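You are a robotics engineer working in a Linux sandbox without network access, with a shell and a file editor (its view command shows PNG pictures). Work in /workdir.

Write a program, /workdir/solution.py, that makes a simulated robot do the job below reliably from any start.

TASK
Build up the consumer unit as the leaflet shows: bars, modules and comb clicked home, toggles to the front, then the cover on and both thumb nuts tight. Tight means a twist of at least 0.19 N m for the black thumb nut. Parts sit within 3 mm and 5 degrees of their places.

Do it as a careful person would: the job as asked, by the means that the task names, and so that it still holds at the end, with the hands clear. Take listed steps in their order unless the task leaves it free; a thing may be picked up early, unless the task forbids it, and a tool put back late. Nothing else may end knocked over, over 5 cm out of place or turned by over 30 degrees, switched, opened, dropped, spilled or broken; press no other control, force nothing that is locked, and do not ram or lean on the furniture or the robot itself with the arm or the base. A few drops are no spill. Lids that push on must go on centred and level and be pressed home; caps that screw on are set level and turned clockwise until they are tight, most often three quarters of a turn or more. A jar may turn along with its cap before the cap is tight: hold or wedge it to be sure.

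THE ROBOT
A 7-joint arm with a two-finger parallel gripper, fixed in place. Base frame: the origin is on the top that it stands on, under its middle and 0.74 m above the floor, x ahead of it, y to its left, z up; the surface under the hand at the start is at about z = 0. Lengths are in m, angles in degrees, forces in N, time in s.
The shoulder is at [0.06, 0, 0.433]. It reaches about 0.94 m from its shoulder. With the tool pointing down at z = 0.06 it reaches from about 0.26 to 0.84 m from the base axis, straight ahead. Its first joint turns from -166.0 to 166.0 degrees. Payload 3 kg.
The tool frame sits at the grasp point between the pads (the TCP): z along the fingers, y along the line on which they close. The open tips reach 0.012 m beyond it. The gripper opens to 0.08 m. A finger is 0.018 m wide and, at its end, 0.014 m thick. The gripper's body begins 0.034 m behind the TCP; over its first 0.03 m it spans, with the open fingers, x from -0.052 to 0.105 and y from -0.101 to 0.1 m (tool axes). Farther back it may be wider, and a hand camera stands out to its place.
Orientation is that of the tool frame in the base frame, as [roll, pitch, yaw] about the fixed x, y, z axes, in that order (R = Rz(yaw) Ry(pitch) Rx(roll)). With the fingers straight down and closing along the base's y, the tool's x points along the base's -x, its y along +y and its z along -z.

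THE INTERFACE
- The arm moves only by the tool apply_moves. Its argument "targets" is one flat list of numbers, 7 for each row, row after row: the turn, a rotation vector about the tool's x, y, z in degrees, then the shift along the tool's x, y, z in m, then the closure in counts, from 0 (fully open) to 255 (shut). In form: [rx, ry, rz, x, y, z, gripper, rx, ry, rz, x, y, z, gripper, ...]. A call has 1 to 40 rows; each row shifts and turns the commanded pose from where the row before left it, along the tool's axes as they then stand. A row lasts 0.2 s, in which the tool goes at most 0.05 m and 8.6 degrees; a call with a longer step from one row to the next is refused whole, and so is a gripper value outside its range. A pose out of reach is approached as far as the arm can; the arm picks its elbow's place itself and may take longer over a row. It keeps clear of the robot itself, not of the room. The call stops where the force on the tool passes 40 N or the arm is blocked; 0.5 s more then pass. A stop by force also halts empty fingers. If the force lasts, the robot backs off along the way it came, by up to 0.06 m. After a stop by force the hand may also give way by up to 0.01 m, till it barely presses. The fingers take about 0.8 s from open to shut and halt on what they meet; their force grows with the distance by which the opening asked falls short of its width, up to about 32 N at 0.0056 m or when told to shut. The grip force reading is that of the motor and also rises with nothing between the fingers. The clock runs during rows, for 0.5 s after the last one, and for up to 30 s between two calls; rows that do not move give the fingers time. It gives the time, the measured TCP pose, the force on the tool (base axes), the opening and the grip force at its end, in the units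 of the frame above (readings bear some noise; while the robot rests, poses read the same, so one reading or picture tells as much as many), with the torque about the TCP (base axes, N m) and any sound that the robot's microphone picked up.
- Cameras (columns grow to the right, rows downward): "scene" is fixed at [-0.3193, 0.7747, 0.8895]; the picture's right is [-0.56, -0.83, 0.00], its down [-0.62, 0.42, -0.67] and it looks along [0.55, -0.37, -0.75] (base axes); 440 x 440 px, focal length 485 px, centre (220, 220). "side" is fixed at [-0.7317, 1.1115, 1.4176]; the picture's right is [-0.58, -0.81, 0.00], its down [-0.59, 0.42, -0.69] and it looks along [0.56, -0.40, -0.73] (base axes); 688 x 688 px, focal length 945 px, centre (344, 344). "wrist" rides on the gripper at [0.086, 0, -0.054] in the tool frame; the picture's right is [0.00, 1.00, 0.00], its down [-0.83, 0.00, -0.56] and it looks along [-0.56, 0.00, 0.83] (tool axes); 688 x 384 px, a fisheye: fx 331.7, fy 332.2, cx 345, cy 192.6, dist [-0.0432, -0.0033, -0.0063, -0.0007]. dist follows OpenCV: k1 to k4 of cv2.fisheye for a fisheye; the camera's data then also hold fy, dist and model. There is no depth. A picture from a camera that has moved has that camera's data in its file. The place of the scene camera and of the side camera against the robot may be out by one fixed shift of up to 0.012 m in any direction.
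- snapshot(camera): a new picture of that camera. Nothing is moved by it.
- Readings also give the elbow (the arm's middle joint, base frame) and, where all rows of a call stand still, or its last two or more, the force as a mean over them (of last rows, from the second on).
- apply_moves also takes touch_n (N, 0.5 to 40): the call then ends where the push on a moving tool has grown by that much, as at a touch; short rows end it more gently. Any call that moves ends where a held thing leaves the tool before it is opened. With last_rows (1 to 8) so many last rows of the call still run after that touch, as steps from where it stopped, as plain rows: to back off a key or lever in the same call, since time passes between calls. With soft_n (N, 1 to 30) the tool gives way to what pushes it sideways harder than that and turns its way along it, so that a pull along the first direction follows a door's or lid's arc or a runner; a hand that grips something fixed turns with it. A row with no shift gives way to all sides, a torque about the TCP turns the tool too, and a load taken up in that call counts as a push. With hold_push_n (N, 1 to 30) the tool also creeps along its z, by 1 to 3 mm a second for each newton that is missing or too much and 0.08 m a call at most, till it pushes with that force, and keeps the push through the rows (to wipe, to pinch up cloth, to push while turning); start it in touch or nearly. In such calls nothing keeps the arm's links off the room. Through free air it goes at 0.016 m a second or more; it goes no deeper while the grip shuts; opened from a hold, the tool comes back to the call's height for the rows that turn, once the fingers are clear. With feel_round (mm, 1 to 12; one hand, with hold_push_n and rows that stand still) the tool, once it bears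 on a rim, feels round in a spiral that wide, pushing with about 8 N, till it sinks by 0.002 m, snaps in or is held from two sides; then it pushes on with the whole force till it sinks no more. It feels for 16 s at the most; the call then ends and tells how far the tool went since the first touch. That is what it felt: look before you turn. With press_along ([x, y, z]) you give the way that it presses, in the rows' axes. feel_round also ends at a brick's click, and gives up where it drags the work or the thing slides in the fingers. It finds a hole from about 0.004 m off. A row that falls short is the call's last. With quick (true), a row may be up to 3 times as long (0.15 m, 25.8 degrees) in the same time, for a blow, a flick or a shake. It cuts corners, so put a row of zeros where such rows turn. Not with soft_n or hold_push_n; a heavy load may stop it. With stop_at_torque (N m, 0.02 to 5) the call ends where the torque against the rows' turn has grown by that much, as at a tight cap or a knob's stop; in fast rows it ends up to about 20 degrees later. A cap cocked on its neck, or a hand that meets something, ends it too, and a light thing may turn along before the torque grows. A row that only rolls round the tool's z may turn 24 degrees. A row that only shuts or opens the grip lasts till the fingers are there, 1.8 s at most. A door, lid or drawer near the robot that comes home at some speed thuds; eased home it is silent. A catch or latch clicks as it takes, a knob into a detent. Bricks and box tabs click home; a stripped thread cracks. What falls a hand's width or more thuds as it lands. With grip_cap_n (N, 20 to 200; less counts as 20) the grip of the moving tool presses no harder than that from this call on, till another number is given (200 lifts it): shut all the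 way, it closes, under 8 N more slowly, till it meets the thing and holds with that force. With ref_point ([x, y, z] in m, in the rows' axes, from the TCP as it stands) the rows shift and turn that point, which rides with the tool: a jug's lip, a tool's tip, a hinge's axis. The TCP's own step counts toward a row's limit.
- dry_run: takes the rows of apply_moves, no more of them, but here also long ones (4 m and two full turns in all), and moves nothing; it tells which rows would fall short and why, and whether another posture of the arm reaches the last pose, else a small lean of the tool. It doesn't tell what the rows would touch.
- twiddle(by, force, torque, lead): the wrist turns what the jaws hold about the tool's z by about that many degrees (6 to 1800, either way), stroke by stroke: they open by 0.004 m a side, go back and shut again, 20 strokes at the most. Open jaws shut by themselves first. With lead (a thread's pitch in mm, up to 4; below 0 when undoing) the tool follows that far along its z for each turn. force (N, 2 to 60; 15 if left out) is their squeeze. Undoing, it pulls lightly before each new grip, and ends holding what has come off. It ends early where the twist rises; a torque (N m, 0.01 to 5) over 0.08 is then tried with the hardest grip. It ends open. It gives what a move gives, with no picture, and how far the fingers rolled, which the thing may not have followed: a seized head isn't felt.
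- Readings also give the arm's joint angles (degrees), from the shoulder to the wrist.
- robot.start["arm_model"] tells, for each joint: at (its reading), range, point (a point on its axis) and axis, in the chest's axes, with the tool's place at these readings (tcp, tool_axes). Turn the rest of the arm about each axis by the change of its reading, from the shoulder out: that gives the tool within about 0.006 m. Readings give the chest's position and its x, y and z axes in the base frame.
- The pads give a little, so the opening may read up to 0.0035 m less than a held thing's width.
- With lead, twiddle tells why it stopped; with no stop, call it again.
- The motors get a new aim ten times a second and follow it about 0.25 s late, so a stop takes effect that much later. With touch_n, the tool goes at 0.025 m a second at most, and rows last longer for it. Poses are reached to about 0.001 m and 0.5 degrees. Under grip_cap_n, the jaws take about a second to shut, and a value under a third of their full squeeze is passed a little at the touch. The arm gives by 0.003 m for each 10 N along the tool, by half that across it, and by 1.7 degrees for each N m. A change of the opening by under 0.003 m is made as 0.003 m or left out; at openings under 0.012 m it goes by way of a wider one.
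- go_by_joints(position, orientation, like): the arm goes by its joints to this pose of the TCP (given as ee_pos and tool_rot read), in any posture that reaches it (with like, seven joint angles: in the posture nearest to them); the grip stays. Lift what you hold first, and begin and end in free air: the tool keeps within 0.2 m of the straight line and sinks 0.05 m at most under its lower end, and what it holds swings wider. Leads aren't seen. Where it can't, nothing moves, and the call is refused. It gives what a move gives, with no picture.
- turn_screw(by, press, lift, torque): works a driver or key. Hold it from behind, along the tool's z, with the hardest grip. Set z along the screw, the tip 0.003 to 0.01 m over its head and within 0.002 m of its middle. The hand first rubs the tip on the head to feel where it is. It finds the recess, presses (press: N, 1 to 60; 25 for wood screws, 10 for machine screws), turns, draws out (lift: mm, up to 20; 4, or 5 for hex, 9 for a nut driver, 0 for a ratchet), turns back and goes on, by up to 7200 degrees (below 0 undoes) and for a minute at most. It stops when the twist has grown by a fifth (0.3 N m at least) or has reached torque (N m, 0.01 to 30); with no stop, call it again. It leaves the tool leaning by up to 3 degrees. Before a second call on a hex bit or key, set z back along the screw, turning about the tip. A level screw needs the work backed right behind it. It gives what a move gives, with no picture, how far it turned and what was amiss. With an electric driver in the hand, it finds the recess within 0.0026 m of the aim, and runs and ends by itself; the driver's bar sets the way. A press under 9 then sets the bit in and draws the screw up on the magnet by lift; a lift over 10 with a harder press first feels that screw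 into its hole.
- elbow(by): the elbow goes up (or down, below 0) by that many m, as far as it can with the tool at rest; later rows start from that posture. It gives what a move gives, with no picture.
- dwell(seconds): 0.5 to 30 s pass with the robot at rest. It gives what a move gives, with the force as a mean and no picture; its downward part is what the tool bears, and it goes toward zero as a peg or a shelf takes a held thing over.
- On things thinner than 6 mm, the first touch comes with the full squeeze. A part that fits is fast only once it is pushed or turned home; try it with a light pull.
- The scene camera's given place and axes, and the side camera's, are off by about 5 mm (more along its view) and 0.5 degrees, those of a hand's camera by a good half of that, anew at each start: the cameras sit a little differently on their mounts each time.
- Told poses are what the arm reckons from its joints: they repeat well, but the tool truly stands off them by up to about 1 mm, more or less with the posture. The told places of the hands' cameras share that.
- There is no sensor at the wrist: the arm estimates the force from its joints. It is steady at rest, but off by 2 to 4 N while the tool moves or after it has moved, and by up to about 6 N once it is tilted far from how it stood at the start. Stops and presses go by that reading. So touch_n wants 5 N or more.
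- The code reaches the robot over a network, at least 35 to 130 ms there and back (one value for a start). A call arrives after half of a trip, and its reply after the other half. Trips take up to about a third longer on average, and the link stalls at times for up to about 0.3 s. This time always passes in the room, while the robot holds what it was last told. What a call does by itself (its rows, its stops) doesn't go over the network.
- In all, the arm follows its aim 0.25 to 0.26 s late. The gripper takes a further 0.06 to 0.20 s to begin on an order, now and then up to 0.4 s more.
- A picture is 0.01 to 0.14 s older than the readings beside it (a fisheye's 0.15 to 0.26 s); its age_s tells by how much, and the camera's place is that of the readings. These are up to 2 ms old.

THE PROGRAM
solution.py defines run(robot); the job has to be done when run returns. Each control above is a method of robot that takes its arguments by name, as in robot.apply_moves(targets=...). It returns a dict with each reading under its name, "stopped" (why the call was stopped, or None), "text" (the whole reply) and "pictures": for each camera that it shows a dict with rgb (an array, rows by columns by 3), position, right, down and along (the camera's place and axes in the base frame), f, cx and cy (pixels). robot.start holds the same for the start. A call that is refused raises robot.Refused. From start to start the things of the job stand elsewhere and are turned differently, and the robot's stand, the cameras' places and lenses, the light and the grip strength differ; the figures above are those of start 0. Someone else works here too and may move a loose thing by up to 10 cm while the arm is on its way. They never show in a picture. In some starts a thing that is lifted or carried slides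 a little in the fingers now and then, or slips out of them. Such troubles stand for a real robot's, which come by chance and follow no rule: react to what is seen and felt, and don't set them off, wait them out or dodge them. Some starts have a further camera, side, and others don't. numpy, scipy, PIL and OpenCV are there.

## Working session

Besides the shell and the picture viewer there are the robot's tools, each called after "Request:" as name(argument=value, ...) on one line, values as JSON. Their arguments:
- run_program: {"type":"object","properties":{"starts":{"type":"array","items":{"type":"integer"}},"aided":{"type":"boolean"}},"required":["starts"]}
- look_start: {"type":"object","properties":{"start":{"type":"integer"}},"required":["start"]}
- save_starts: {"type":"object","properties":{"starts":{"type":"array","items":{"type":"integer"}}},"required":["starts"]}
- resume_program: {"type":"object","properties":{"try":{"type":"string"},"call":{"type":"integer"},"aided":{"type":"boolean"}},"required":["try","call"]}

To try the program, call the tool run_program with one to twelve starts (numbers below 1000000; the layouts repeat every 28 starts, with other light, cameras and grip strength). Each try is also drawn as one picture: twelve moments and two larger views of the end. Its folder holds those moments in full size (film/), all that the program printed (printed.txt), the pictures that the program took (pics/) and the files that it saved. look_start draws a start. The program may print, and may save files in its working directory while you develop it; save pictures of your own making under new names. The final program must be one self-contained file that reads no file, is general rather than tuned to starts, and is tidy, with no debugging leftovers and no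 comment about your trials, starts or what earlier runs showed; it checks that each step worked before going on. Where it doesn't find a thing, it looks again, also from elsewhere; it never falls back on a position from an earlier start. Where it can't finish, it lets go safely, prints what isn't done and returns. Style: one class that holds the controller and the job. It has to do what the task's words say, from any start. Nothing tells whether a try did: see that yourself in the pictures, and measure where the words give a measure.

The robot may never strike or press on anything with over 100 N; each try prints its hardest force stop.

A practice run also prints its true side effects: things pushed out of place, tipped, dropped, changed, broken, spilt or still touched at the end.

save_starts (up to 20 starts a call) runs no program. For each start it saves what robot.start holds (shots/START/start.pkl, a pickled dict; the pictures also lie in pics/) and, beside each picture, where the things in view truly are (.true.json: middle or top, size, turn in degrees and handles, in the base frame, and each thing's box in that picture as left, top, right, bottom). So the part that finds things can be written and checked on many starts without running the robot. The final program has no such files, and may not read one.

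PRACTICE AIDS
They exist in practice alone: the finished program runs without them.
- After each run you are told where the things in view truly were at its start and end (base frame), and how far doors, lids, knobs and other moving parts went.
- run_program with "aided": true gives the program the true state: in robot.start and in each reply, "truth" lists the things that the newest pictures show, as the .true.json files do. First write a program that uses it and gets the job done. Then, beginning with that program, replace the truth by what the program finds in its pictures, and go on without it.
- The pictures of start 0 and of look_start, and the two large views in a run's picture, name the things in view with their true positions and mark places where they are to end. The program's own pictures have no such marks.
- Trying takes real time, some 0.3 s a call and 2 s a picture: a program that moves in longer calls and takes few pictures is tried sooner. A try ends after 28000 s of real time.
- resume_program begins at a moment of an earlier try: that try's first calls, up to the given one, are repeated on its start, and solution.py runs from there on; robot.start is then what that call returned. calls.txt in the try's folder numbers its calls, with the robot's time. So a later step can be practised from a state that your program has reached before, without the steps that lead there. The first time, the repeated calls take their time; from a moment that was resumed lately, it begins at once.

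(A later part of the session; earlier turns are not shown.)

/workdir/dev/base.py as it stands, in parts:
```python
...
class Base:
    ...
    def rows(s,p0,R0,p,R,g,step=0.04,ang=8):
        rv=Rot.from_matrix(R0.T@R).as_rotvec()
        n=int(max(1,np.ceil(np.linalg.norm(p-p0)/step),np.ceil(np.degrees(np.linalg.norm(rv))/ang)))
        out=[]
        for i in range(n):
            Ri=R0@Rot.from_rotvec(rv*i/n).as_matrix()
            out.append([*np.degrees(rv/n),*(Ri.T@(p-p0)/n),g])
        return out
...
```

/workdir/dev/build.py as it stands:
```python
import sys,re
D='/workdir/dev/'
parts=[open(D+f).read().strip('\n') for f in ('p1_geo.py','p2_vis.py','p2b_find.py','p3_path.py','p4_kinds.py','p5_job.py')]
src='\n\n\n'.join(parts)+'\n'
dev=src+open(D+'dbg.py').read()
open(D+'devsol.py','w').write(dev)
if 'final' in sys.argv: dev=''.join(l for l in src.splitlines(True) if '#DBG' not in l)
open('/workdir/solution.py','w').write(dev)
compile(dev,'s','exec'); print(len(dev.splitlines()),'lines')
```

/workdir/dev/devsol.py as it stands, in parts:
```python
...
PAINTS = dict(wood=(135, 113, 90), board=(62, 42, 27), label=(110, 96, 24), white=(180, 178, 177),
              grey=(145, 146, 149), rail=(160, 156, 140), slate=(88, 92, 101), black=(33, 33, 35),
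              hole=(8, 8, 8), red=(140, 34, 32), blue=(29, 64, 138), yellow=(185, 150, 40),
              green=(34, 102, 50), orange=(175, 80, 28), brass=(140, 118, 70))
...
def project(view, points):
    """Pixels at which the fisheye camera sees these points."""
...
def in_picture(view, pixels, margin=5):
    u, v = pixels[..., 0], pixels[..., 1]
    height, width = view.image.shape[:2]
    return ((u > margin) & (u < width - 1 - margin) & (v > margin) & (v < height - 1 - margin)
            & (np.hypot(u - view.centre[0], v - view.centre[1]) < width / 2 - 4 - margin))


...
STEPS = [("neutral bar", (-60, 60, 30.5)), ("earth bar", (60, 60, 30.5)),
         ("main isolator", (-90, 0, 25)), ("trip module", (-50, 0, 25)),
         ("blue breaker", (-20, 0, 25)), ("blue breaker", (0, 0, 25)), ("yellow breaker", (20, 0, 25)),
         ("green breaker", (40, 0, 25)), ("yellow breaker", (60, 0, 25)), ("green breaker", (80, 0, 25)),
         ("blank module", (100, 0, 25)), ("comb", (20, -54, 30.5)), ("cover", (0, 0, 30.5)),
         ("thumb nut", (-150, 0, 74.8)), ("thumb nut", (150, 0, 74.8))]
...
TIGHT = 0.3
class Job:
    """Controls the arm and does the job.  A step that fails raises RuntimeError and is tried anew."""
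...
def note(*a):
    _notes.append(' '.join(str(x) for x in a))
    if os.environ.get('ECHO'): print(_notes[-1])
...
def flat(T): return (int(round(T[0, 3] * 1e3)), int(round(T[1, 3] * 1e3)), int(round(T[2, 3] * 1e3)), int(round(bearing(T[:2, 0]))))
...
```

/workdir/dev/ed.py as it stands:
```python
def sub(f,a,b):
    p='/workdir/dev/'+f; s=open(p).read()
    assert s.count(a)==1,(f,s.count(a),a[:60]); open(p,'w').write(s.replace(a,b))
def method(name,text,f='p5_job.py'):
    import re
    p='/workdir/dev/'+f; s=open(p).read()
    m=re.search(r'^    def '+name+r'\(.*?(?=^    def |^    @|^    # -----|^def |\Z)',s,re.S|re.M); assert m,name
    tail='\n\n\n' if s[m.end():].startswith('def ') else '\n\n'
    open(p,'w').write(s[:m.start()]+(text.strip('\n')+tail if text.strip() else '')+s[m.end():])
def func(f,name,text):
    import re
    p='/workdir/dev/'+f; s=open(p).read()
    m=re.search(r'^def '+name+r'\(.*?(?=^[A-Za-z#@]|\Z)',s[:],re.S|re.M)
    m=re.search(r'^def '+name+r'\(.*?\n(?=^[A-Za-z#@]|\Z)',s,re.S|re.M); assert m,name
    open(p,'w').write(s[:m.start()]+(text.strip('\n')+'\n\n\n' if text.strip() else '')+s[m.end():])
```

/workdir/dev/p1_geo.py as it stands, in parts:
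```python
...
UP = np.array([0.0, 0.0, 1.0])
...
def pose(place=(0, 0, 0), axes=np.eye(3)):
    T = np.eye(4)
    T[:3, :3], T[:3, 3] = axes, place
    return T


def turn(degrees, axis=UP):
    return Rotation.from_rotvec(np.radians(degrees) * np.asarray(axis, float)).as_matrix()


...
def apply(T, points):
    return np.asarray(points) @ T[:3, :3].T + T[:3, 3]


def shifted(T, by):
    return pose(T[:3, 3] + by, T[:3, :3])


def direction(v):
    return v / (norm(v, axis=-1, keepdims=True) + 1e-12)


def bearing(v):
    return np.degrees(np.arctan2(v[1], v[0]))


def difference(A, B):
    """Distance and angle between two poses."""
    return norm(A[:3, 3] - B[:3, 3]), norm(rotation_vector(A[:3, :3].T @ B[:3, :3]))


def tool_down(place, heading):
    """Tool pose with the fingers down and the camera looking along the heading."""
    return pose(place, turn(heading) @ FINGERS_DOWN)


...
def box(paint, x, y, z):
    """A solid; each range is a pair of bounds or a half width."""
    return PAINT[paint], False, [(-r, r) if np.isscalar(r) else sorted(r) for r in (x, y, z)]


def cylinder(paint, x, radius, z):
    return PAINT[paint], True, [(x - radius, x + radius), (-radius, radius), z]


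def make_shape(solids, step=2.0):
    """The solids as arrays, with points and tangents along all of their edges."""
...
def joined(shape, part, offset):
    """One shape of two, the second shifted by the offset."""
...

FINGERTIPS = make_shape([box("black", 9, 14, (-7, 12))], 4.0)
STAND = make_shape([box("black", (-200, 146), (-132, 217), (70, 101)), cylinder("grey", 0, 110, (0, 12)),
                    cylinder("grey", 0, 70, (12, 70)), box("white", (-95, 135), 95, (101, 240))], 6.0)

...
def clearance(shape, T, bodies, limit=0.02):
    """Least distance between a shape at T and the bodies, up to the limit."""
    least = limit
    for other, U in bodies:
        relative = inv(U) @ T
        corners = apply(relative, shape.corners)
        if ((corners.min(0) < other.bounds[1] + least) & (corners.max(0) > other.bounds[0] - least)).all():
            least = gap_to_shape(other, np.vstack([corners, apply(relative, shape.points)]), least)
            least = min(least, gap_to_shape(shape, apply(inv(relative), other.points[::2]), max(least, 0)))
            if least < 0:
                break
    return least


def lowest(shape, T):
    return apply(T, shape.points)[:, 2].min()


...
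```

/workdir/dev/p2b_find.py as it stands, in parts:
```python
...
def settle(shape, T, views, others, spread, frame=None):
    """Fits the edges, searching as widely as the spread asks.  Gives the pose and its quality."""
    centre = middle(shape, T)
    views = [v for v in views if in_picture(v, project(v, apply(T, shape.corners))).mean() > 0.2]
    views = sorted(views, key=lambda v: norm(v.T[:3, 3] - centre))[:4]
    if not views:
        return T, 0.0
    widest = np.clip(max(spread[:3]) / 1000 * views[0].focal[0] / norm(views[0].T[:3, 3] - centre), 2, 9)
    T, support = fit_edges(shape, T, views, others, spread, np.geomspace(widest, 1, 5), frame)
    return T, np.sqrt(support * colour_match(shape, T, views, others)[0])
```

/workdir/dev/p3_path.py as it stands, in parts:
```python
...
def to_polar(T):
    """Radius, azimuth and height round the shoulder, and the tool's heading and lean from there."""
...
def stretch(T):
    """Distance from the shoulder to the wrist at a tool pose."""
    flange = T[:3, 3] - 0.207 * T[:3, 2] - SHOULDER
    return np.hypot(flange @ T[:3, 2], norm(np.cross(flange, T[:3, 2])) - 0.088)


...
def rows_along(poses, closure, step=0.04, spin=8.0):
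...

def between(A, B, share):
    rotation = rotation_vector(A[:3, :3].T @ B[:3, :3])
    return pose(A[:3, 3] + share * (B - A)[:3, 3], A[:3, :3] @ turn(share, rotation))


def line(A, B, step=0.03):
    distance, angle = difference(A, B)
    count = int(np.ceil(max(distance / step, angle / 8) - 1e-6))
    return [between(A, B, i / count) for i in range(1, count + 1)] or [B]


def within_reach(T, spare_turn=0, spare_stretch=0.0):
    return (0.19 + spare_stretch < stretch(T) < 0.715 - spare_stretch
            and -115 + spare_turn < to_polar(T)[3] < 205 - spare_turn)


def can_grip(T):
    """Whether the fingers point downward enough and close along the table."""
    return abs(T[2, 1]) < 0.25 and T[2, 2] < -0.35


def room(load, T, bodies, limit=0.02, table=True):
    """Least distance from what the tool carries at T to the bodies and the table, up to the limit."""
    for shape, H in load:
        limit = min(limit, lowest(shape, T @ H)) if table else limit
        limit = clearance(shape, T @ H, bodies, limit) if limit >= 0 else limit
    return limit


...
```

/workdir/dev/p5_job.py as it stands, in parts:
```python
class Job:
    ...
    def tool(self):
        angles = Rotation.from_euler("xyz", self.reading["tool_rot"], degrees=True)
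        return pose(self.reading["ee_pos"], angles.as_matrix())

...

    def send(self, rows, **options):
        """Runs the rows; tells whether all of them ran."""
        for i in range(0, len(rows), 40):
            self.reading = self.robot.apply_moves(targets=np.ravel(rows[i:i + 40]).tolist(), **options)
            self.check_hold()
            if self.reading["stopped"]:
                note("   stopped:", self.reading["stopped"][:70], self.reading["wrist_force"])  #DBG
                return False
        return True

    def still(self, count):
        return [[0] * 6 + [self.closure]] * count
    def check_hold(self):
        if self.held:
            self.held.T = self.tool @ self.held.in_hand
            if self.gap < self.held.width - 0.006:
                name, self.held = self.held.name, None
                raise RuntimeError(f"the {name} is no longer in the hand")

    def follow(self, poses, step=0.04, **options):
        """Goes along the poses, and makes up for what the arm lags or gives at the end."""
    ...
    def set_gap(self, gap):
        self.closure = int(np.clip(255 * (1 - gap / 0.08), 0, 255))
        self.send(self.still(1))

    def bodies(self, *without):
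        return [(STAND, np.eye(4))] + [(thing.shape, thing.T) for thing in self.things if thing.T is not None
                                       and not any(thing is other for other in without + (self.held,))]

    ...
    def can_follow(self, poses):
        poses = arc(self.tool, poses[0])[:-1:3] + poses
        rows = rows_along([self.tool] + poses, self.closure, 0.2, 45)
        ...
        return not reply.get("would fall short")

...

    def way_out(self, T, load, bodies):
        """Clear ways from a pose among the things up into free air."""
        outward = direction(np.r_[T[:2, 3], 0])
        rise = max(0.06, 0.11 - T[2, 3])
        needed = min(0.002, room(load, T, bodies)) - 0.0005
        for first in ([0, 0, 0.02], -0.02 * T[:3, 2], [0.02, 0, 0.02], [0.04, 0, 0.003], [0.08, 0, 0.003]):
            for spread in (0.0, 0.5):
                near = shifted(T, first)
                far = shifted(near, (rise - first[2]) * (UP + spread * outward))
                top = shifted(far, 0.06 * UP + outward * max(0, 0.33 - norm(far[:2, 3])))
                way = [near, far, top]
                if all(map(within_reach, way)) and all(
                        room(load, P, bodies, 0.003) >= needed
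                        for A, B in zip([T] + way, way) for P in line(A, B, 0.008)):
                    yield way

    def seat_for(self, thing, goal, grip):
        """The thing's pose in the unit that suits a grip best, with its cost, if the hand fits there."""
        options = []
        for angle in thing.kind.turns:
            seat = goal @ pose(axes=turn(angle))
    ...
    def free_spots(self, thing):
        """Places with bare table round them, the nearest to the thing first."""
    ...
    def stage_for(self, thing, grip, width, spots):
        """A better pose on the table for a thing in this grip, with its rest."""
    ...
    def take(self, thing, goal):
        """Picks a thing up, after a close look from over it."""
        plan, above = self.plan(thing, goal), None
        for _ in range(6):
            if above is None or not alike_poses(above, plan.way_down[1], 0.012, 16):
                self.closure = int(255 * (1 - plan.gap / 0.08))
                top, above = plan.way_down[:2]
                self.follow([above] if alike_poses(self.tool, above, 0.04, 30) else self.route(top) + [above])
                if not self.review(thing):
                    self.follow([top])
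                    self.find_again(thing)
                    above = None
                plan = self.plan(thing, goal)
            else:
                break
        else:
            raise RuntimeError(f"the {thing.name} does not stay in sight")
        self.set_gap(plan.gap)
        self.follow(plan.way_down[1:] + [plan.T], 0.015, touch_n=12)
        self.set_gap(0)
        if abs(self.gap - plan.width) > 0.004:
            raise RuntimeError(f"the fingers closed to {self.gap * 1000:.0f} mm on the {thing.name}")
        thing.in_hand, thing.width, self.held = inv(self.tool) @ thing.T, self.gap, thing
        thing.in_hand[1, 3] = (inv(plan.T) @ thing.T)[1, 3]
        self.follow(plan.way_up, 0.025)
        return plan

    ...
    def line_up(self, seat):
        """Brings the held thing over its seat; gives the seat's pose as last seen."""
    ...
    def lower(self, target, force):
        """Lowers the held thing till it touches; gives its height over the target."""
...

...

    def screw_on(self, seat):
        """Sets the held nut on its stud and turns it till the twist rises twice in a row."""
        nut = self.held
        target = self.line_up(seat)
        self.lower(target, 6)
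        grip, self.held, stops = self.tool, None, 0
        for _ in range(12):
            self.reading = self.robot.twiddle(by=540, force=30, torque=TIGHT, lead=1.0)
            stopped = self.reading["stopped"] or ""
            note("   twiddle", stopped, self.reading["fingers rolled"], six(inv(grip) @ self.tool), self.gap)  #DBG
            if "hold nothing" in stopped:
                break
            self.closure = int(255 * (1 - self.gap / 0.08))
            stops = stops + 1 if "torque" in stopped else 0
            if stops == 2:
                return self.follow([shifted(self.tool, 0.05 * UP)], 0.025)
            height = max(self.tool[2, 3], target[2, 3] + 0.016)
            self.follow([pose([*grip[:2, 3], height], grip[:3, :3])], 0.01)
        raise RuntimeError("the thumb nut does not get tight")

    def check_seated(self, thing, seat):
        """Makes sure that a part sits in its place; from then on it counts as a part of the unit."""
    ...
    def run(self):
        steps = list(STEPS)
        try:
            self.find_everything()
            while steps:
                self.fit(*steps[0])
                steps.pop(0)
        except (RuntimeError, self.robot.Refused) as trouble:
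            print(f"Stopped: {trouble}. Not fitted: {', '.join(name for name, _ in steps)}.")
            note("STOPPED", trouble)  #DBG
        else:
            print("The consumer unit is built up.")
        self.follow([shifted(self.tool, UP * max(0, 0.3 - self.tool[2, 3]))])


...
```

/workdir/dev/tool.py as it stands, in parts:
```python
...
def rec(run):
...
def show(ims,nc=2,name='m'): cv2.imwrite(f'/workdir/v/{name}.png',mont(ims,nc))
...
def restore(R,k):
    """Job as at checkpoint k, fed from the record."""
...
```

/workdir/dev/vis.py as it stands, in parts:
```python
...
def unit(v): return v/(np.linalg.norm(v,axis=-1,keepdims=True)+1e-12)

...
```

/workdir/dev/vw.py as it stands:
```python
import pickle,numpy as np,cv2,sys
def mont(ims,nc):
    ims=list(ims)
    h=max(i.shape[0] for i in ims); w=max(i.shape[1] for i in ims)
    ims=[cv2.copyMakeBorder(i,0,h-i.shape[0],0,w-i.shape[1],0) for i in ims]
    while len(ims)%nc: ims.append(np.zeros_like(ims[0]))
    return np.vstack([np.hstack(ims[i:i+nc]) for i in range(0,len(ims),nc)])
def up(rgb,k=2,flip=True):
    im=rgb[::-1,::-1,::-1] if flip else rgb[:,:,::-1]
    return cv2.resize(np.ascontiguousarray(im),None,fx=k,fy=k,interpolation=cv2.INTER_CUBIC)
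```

```bash
cd /workdir; cat > /tmp/p.py <<'E'
exec(open('/workdir/dev/ed.py').read())
sub('p1_geo.py','''FINGERTIPS = make_shape([box("black", 9, 14, (-7, 12))], 4.0)
''','')
sub('p1_geo.py','''cylinder("grey", 0, 70, (12, 70)), box("white", (-95, 135), 95, (101, 240))], 6.0)''','''cylinder("grey", 0, 70, (12, 70)), box("white", (-95, 75), 95, (101, 240)),
                    cylinder("white", 60, 75, (101, 430))], 6.0)''')
sub('p2b_find.py','''    views = [v for v in views if in_picture(v, project(v, apply(T, shape.corners))).mean() > 0.2]
    views = sorted(views, key=lambda v: norm(v.T[:3, 3] - centre))[:4]
''','''    worth = [in_picture(v, project(v, apply(T, shape.points[::7]))).mean() / norm(v.T[:3, 3] - centre) for v in views]
    views = [views[i] for i in np.argsort(worth)[::-1][:4] if worth[i] > 0.3 * max(worth)]
''')
method('send','''
    def send(self, rows, **options):
        """Runs the rows; tells whether all of them ran."""
        for i in range(0, len(rows), 40):
            self.reading = self.robot.apply_moves(targets=np.ravel(rows[i:i + 40]).tolist(), **options)
            self.check_hold()
            if self.reading["stopped"] or any(key.startswith("out of reach") for key in self.reading):
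                note("   stopped:", (self.reading["stopped"] or str([v for k, v in self.reading.items() if "reach" in k]))[:110], self.reading["wrist_force"]) if "as was asked" not in str(self.reading["stopped"]) else 0  #DBG
                return False
        return True
''')
method('way_out','''
    def way_out(self, T, load, bodies):
        """A clear way from a pose among the things up into free air, if there is one."""
        outward = direction(np.r_[T[:2, 3], 0])
        groups = [([part], group, min(margin, room([part], T, group, margin)) - 0.001)
                  for part in load for group, margin in ((bodies[:1], 0.012), (bodies[1:], 0.003))]
        starts = [0.02 * UP, -0.02 * T[:3, 2], 0.02 * (X + UP)]
        starts += [length * turn(angle) @ outward + 0.003 * UP
                   for length in (0.03, 0.06, 0.09) for angle in (0, 45, -45, 90, -90)]
        for first, spread in product(starts, (0.0, 0.5)):
            near = shifted(T, first)
            far = shifted(near, (max(0.06, 0.11 - T[2, 3]) - first[2]) * (UP + spread * outward))
            top = shifted(far, 0.06 * UP + outward * max(0, 0.33 - norm(far[:2, 3])))
            way = [near, far, top]
            poses = (P for A, B in zip([T] + way, way) for P in line(A, B, 0.01))
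            if all(map(within_reach, way)) and all(room(part, P, group, needed + 1e-4) >= needed
                                                   for P in poses for part, group, needed in groups):
                return way
        return None
''')
method('plan','''
    def grip_options(self, thing, goal):
        """The grips on a thing that are within reach, as (cost, tool pose, width, seat), the best first."""
        options, hand = [], self.load(0.04)[0][0]
        for grip in thing.kind.grips:
            T = thing.T @ grip.T
            if can_grip(T) and within_reach(T):
                rise = max(0, 0.002 - lowest(hand, T))
                T = shifted(T, rise * UP)
                cost, seat = self.seat_for(thing, goal, grip.T) if grip.seats and not rise else (np.inf, None)
                _, _, _, heading, *lean = to_polar(T)
                cost = min(cost / 2, 5) + grip.cost + norm(lean) / 30 + abs(heading - 45) / 400 + 100 * rise
                cost += difference(T, self.tool)[1] / 1000 + 20 * max(0, stretch(T) - 0.69)
                if rise < 0.011:
                    options.append((cost, T, grip.width, seat))
        return sorted(options, key=lambda option: option[0])

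    def opening_for(self, thing, T, width):
        """An opening with which the hand fits round a thing at T, if there is one."""
        stand, *others = self.bodies(thing)
        for gap in (width + 0.016, width + 0.008):
            hand = self.load(gap)
            if (room(hand, T, others, 0.003, False) >= 0.003 and room(hand, T, [(thing.shape, thing.T)]) > 0.0005
                    and room(hand, shifted(T, 0.015 * X), [stand]) > 0):
                return gap
        return None

    def plan(self, thing, goal):
        """How to take a thing: so that it can be fitted, or else so that it can be put down better."""
        spots = None
        for cost, T, width, seat in self.grip_options(thing, goal):
            gap, in_hand, stage, rest = self.opening_for(thing, T, width), inv(T) @ thing.T, None, None
            if gap and seat is None:
                spots = spots or list(islice(self.free_spots(thing), 6))
                stage, rest = self.stage_for(thing, inv(in_hand), width, spots)
            if not gap or seat is None and stage is None:
                continue
            way_down = self.way_out(T, self.load(gap), self.bodies())
            way_up = way_down and self.way_out(T, self.load(width) + [(thing.shape, in_hand)], self.bodies(thing))
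            if way_up and self.can_follow(way_down[::-1] + [T] + way_up):
                note("  plan", thing.name, round(cost, 2), to_polar(T).round(2), round(gap, 3), "seat" if stage is None else flat(stage), (way_down[0] - T)[:3, 3] * 1e3, (way_up[0] - T)[:3, 3] * 1e3)  #DBG
                return Record(T=T, gap=gap, width=width, seat=seat, stage=stage, rest=rest,
                              way_down=way_down[::-1], way_up=way_up)
        raise RuntimeError(f"the hand cannot get at the {thing.name}")
''')
method('screw_on','''
    def screw_on(self, seat):
        """Sets the held nut on its stud and turns it till the twist has risen twice in a row."""
        target = self.line_up(seat)
        self.lower(target, 6)
        place, self.held, stops = target[:3, 3] + 0.018 * UP, None, 0
        for _ in range(8):
            self.reading = self.robot.twiddle(by=720, force=30, torque=TIGHT, lead=1.0)
            stopped = self.reading["stopped"] or ""
            note("   twiddle", stopped, self.reading["fingers rolled"], (self.tool[:3, 3] - place) * 1e3, to_polar(self.tool)[3:], self.gap)  #DBG
            if self.gap < 0.02:
                break
            self.closure = closure_for(self.gap)
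            roll = np.mean(self.reading["joints allow a turn about the tool's z of"])
            self.send([[0, 0, roll / 8, 0, 0, 0, self.closure]] * 8)
            stops = stops + 1 if "torque" in stopped else 0
            if stops == 2:
                return self.follow([shifted(self.tool, 0.05 * UP)], 0.025)
            self.follow([tool_down(place, bearing(-self.tool[:2, 0]))], 0.01)
        raise RuntimeError("the thumb nut does not get tight")
''')
sub('p5_job.py','self.closure = int(np.clip(255 * (1 - gap / 0.08), 0, 255))','self.closure = closure_for(gap)')
sub('p5_job.py','self.closure = int(255 * (1 - plan.gap / 0.08))','self.closure = closure_for(plan.gap)')
sub('p3_path.py','def between(','''def closure_for(gap):
    return int(np.clip(255 * (1 - gap / 0.08), 0, 255))


def between(''')
sub('p5_job.py','''        self.follow([shifted(self.tool, UP * max(0, 0.3 - self.tool[2, 3]))])
''','''        self.send(rows_along([self.tool, shifted(self.tool, UP * max(0, 0.25 - self.tool[2, 3]))], self.closure))
''')
E
python3 /tmp/p.py; python3 dev/build.py
cat > /tmp/a.py <<'E'
exec(open('/workdir/dev/tool.py').read())
import time
def probe(run,name,k,j=0,place=None):
    R=rec(run); job=restore(R,k); th=[t for t in job.things if t.name==name]; th=sorted(th,key=lambda t:t.T[0,3])[j]; print(flat(th.T))
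    job.can_follow=lambda p:True; t=time.time()
    try: job.plan(th,pose(np.divide([p for n,p in STEPS if n==name][0],1000)))
    except RuntimeError as e: print(e)
    print('t',time.time()-t)
probe('018_start0','comb',11)
probe('018_start2','cover',13)
probe('018_start19','thumb nut',-1)
probe('018_start12','thumb nut',-1)
probe('018_start2','thumb nut',13)
E
python3 /tmp/a.py | tr -s ' ' | cut -c1-200
```

```text
1331 lines
(162, 163, 0, -95)
 plan comb 6.03 [ 0.19 57.5 0.04 -62.37 17.72 9.27] 0.046 (52, 376, 0, -95) [ 0. 0. 20.] [ 0. 0. 20.]
t 0.16322755813598633
(157, -267, 0, -42)
 plan cover 0.03 [ 0.31 -79.02 0.06 36.71 0. 0. ] 0.027 seat [ 0. 0. 20.] [ 0. 0. 20.]
t 0.05632305145263672
(158, 76, 0, -82)
the hand cannot get at the thumb nut
t 0.9624142646789551
(217, -117, 0, 171)
 plan thumb nut 5.08 [ 0.2 -36.62 0.01 72.61 0. -0. ] 0.041 (367, 98, 0, 91) [-14.21 -26.42 3. ] [20. 0. 20.]
t 0.2350785732269287
(177, -75, 0, -134)
 plan thumb nut 6.64 [ 0.14 -31.54 0.02 48.04 -26.03 23.4 ] 0.041 (367, 98, 0, -52) [ 0. 0. 20.] [ 0. 0. 20.]
t 0.8407943248748779
```

```bash
cd /workdir; cat > /tmp/p.py <<'E'
exec(open('/workdir/dev/ed.py').read())
sub('p1_geo.py','            if least < 0:\n','            if least < min(limit, 0):\n')
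func('p3_path.py','room','''
def room(load, T, bodies, limit=0.02, table=True):
    """Least distance from what the tool carries at T to the bodies and the table, up to the limit."""
    return min(clearance(shape, T @ H, bodies, min(limit, lowest(shape, T @ H)) if table else limit)
               for shape, H in load)
''')
sub('p5_job.py','if grip.seats and not rise else','if grip.seats and rise < 0.001 else')
sub('p5_job.py','''        groups = [([part], group, min(margin, room([part], T, group, margin)) - 0.001)
''','''        groups = [([part], group, room([part], T, group, margin, False) - 0.001)
''')
sub('p5_job.py','room(part, P, group, needed + 1e-4) >= needed','room(part, P, group, needed, False) >= needed')
E
python3 /tmp/p.py; python3 dev/build.py
cat >> /tmp/a.py <<'E'
R=rec('018_start19'); job=restore(R,-1); th=sorted([t for t in job.things if t.name=='thumb nut'],key=lambda t:t.T[0,3])[0]
L=[]
for cost,T,w,seat in job.grip_options(th,pose([.15,0,.0748])):
    hand=job.load(w+.008); L.append((round(room(hand,T,job.bodies()[:1],.02,False)*1e3),round(room(hand,shifted(T,.015*X),job.bodies()[:1],.02,False)*1e3),round(cost,1),flat(T),to_polar(T)[3:].round(),job.opening_for(th,T,w)))
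for l in sorted(L,key=lambda l:-l[1])[:12]: print(l)
E
python3 /tmp/a.py | tr -s ' ' | cut -c1-200 | sed 's/np.float64//g'
```

```text
1329 lines
(162, 163, 0, -95)
 plan comb 6.03 [ 0.19 57.5 0.04 -62.37 17.72 9.27] 0.046 (52, 376, 0, -95) [ 0. 0. 20.] [ 0. 0. 20.]
t 0.17817449569702148
(157, -267, 0, -42)
 plan cover 0.03 [ 0.31 -79.02 0.06 36.71 0. 0. ] 0.027 seat [ 0. 0. 20.] [ 21.75 -55.92 3. ]
t 0.13114523887634277
(158, 76, 0, -82)
the hand cannot get at the thumb nut
t 0.9816863536834717
(217, -117, 0, 171)
 plan thumb nut 5.32 [ 0.2 -36.5 0.01 72.49 -4.77 1.5 ] 0.041 (367, 98, 0, -134) [ 1.41 1.02 19.92] [ 1.41 1.02 19.92]
t 0.5948677062988281
(177, -75, 0, -134)
 plan thumb nut 6.64 [ 0.14 -31.54 0.02 48.04 -26.03 23.4 ] 0.041 (367, 98, 0, -52) [ 0. 0. 20.] [ 0. 0. 20.]
t 0.8142440319061279
(1, 12, (7.7), (162, 76, 20, -172), array([-29., 24., 44.]), None)
(1, 12, (7.8), (162, 75, 20, 173), array([-44., 35., 36.]), None)
(-5, 10, (7.7), (162, 77, 20, -157), array([-15., 13., 48.]), None)
(-5, 10, (7.8), (162, 74, 20, 158), array([-59., 43., 26.]), None)
(-5, 3, (7.2), (162, 76, 17, -172), array([-29., 22., 39.]), None)
(-5, 3, (7.3), (162, 75, 17, 173), array([-44., 31., 32.]), None)
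(-6, 2, (7.2), (162, 77, 17, -157), array([-15., 11., 44.]), None)
(-6, 2, (7.3), (162, 74, 17, 158), array([-59., 38., 23.]), None)
(-9, 0, (6.8), (161, 75, 19, -7), array([136., 21., 21.]), None)
(-9, 0, (6.9), (161, 76, 19, 8), array([150., 15., 26.]), None)
(-12, -3, (6.5), (160, 75, 17, -7), array([136., 17., 18.]), None)
(-12, -3, (6.5), (160, 76, 17, 8), array([150., 12., 22.]), None)
```

```bash
cd /workdir; cat >> dev/tool.py <<'E'
NAMES={'consumer unit':'unit','white front cover':'cover','blue neutral bar':'neutral bar','green earth bar':'earth bar','orange busbar comb':'comb','black thumb nut':'thumb nut'}
def layout(s):
    import json
    best={}
    for f in glob.glob(f'/workdir/shots/{s}/pics/*.true.json'):
        d=json.load(open(f)); d=d if isinstance(d,list) else d.get('things',d)
        for t in d: best[(t['name'],tuple(t['centre']))]=t
    return list(best.values())
def tpose(t):
    T=pose([*t['centre'][:2],0],turn(t['yaw']))
    return T@pose([0,-.0075,0]) if 'comb' in t['name'] else T
def truejob(s):
    job=Job(Record(start=dict(ee_pos=[.45,0,.3],tool_rot=[180,0,180],finger_gap=.08)))
    for t in layout(s):
        th=[x for x in job.things if x.name==NAMES.get(t['name'],t['name']) and x.T is None]
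        if th: th[0].T=tpose(t)
    job.things[2].T=job.unit.T@pose([0,.16,0]); job.things[2].T=job.things[2].T@pose(axes=job.things[2].rest.T[:3,:3])
    job.can_follow=lambda p:True; job.overview=[]
    return job
E
cat > /tmp/a.py <<'E'
exec(open('/workdir/dev/tool.py').read()); os.environ.pop('ECHO')
def paint_share(v,p,pts): return np.ones(pts.shape[:-1])
def tryplan(job,th,place):
    try: p=job.plan(th,pose(np.divide(place,1000)))
    except RuntimeError: return 'NONE'
    r=room(job.load(p.gap),p.T,job.bodies()[:1],.02,False)*1e3
    return None if p.seat is not None and r>5 else ('seat' if p.seat is not None else 'st')+f'{norm(to_polar(p.T)[4:]):.0f}'+(f'({r:.0f})' if r<6 else '')
for s in range(28):
    job=truejob(s); out=[]
    for name,place in STEPS:
        ths=[t for t in job.things if t.name==name and t.T is not None]
        if not ths: out.append(name+':missing'); continue
        if name=='cover':
            for n in [t for t in job.things if 'nut' in t.name and t.T is not None]:
                r=tryplan(job,n,(150,0,74.8))
                if r: out.append('early nut:'+r)
        th=min(ths,key=lambda t:abs(stretch(tool_down(t.T[:3,3],0))-.5)); r=tryplan(job,th,place)
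        if r: out.append(f'{name[:6]}:{r}')
        job.unit.shape=joined(job.unit.shape,th.shape,np.divide(place,1000)); job.things=[t for t in job.things if t is not th]
    print(s,*out)
E
python3 /tmp/a.py
```

```text
0 blank :st15 comb:st20(-2)
1 blank :st10 early nut:seat0(-14)
2 earth :st0 blank :st10 early nut:st35(-6) thumb :NONE
3 green :st10 blank :st10 comb:st20(3) early nut:seat0(-7) thumb :st5(-2)
4 comb:seat0(1) thumb :st10
5 neutra:st0 blank :st25 comb:seat0(-13)
6 blank :st40 comb:st5(-12)
7 earth :seat0(-9) green :st10 comb:st20(-4) early nut:NONE
8 thumb :st10
9 blank :st10 early nut:seat0(2) thumb :st15(-3)
10 blank :st20 comb:st15(-9) early nut:st35(-11) thumb :st35(-4) thumb :NONE
11 comb:seat0(-3) early nut:seat0(-0) thumb :seat0(-0)
12 comb:seat0(-2) early nut:seat0(-1) thumb :seat0(-1)
13 comb:seat0(-11) thumb :st5 thumb :st5
14 comb:seat0(-3) thumb :st10(-6)
15 yellow:st10 comb:st20(-11) early nut:seat0(-14) thumb :st5 thumb :st10(-4)
16 neutra:st20 blank :st20 comb:st20(1) early nut:seat0(3)
17 blank :st10 early nut:seat0(1)
18 earth :NONE blank :st20 early nut:st10(-6) thumb :st10(2)
19 green :st10 blank :st15 comb:st20(1) early nut:st30(-8) thumb :st30(-8)
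20 earth :st0 blank :st25 comb:st20(1) early nut:st5 thumb :st15 thumb :st5
21 yellow:st10 comb:seat0(-8) early nut:st35(-5) thumb :st5(-12)
22 comb:seat0(-13) thumb :st10
23 comb:st10(-6) thumb :st10
24 early nut:seat0(-8) early nut:st5 thumb :st10 thumb :seat0(-10)
25 blank :st10
26 blank :st10 comb:st20(1)
27 blank :st10 comb:st10(-12)
```

```bash
cd /workdir; cat > /tmp/b.py <<'E'
exec(open('/workdir/dev/tool.py').read()); os.environ.pop('ECHO')
def top(job,name):
    im=np.full((700,700,3),200,np.uint8); f=lambda p:(int(350-(p[1]-.15)*700),int(650-(p[0]+.05)*700))
    for sh,T in job.bodies():
        for lo,hi,pa in sorted(zip(sh.lo,sh.hi,sh.paint),key=lambda b:b[1][2]):
            c=apply(T,[[x,y,z] for x in(lo[0],hi[0]) for y in(lo[1],hi[1]) for z in (lo[2],hi[2])]); h=cv2.convexHull(np.array([f(p) for p in c])); cv2.fillPoly(im,[h],list(PAINTS.values())[pa][::-1])
    cv2.putText(im,name,(10,30),0,1,(0,0,0),2); return im
def opts(job,th,place,n=6):
    L=[]
    for cost,T,w,seat in job.grip_options(th,pose(np.divide(place,1000))):
        hand=job.load(w+.008); B=[t for t in job.things if t.T is not None]
        st=room(hand,T,job.bodies()[:1],.02,False)*1e3
        if st>-6: 
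            bl=[(t.name,round(room(hand,T,[(t.shape,t.T)],.004,False)*1e3)) for t in B]; bl=[b for b in bl if b[1]<(3 if b[0]!=th.name else 1)]
            L.append((round(st),round(cost,1),w,to_polar(T)[3:].round(),bl))
    for l in sorted(L,key=lambda l:(len(l[4]),-min([b[1] for b in l[4]]+[5]),l[1]))[:n]: print('  ',l)
ims=[]
job=truejob(18); ims.append(top(job,'18')); job.things=[t for t in job.things if t.name!='neutral bar']; th=[t for t in job.things if t.name=='earth bar'][0]; print(flat(th.T)); opts(job,th,(60,60,30))
for s in (19,10,2):
    job=truejob(s); ims.append(top(job,str(s)))
    for name,place in STEPS[:12]:
        th=[t for t in job.things if t.name==name][0]; job.unit.shape=joined(job.unit.shape,th.shape,np.divide(place,1000)); job.things=[t for t in job.things if t is not th]
    th=min([t for t in job.things if 'nut' in t.name],key=lambda t:t.T[0,3]); print(s,flat(th.T)); opts(job,th,(150,0,75))
show(ims,2)
E
python3 /tmp/b.py | sed 's/np.float64//g;s/array//' | tr -s ' '
```

```text
(232, 417, 0, -87)
 (20, (5.6), 0.0136, ([24., 0., 0.]), [('unit', 2)])
 (20, (5.8), 0.0136, ([24., 2., -5.]), [('unit', 2)])
 (20, (6.0), 0.0136, ([24., 4., -9.]), [('unit', 2)])
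 (20, (6.2), 0.0136, ([ 24., 6., -14.]), [('unit', 2)])
 (20, (6.3), 0.0136, ([204., 4., -9.]), [('unit', 2)])
 (20, (6.4), 0.0136, ([ 24., 8., -18.]), [('unit', 2)])
19 (158, 75, 0, -120)
 (-4, (7.2), 0.025, ([-36., 27., 36.]), [])
 (-1, (7.7), 0.025, ([-22., 19., 46.]), [])
 (2, (7.7), 0.025, ([-36., 30., 40.]), [])
 (-1, (7.7), 0.025, ([-51., 39., 31.]), [('cover', -1)])
10 (181, 30, 0, -132)
 (-4, (6.4), 0.025, ([184., -1., 20.]), [])
 (-5, (6.8), 0.025, ([-40., 23., 27.]), [])
 (-2, (6.9), 0.025, ([ 4., -3., 40.]), [])
 (-3, (6.9), 0.025, ([-11., 7., 39.]), [])
 (-3, (7.0), 0.025, ([-25., 17., 36.]), [])
 (0, (7.0), 0.025, ([-40., 26., 31.]), [])
2 (178, -74, 0, -133)
 (-2, (6.8), 0.025, ([ 48., -30., 27.]), [])
 (5, (7.0), 0.025, ([ 48., -33., 30.]), [])
 (-4, (7.0), 0.025, ([ 63., -40., 21.]), [])
 (14, (7.5), 0.025, ([ 48., -37., 34.]), [])
 (-2, (7.5), 0.025, ([ 63., -44., 23.]), [])
 (0, (6.8), 0.025, ([ 33., -22., 33.]), [('unit', 2)])
```

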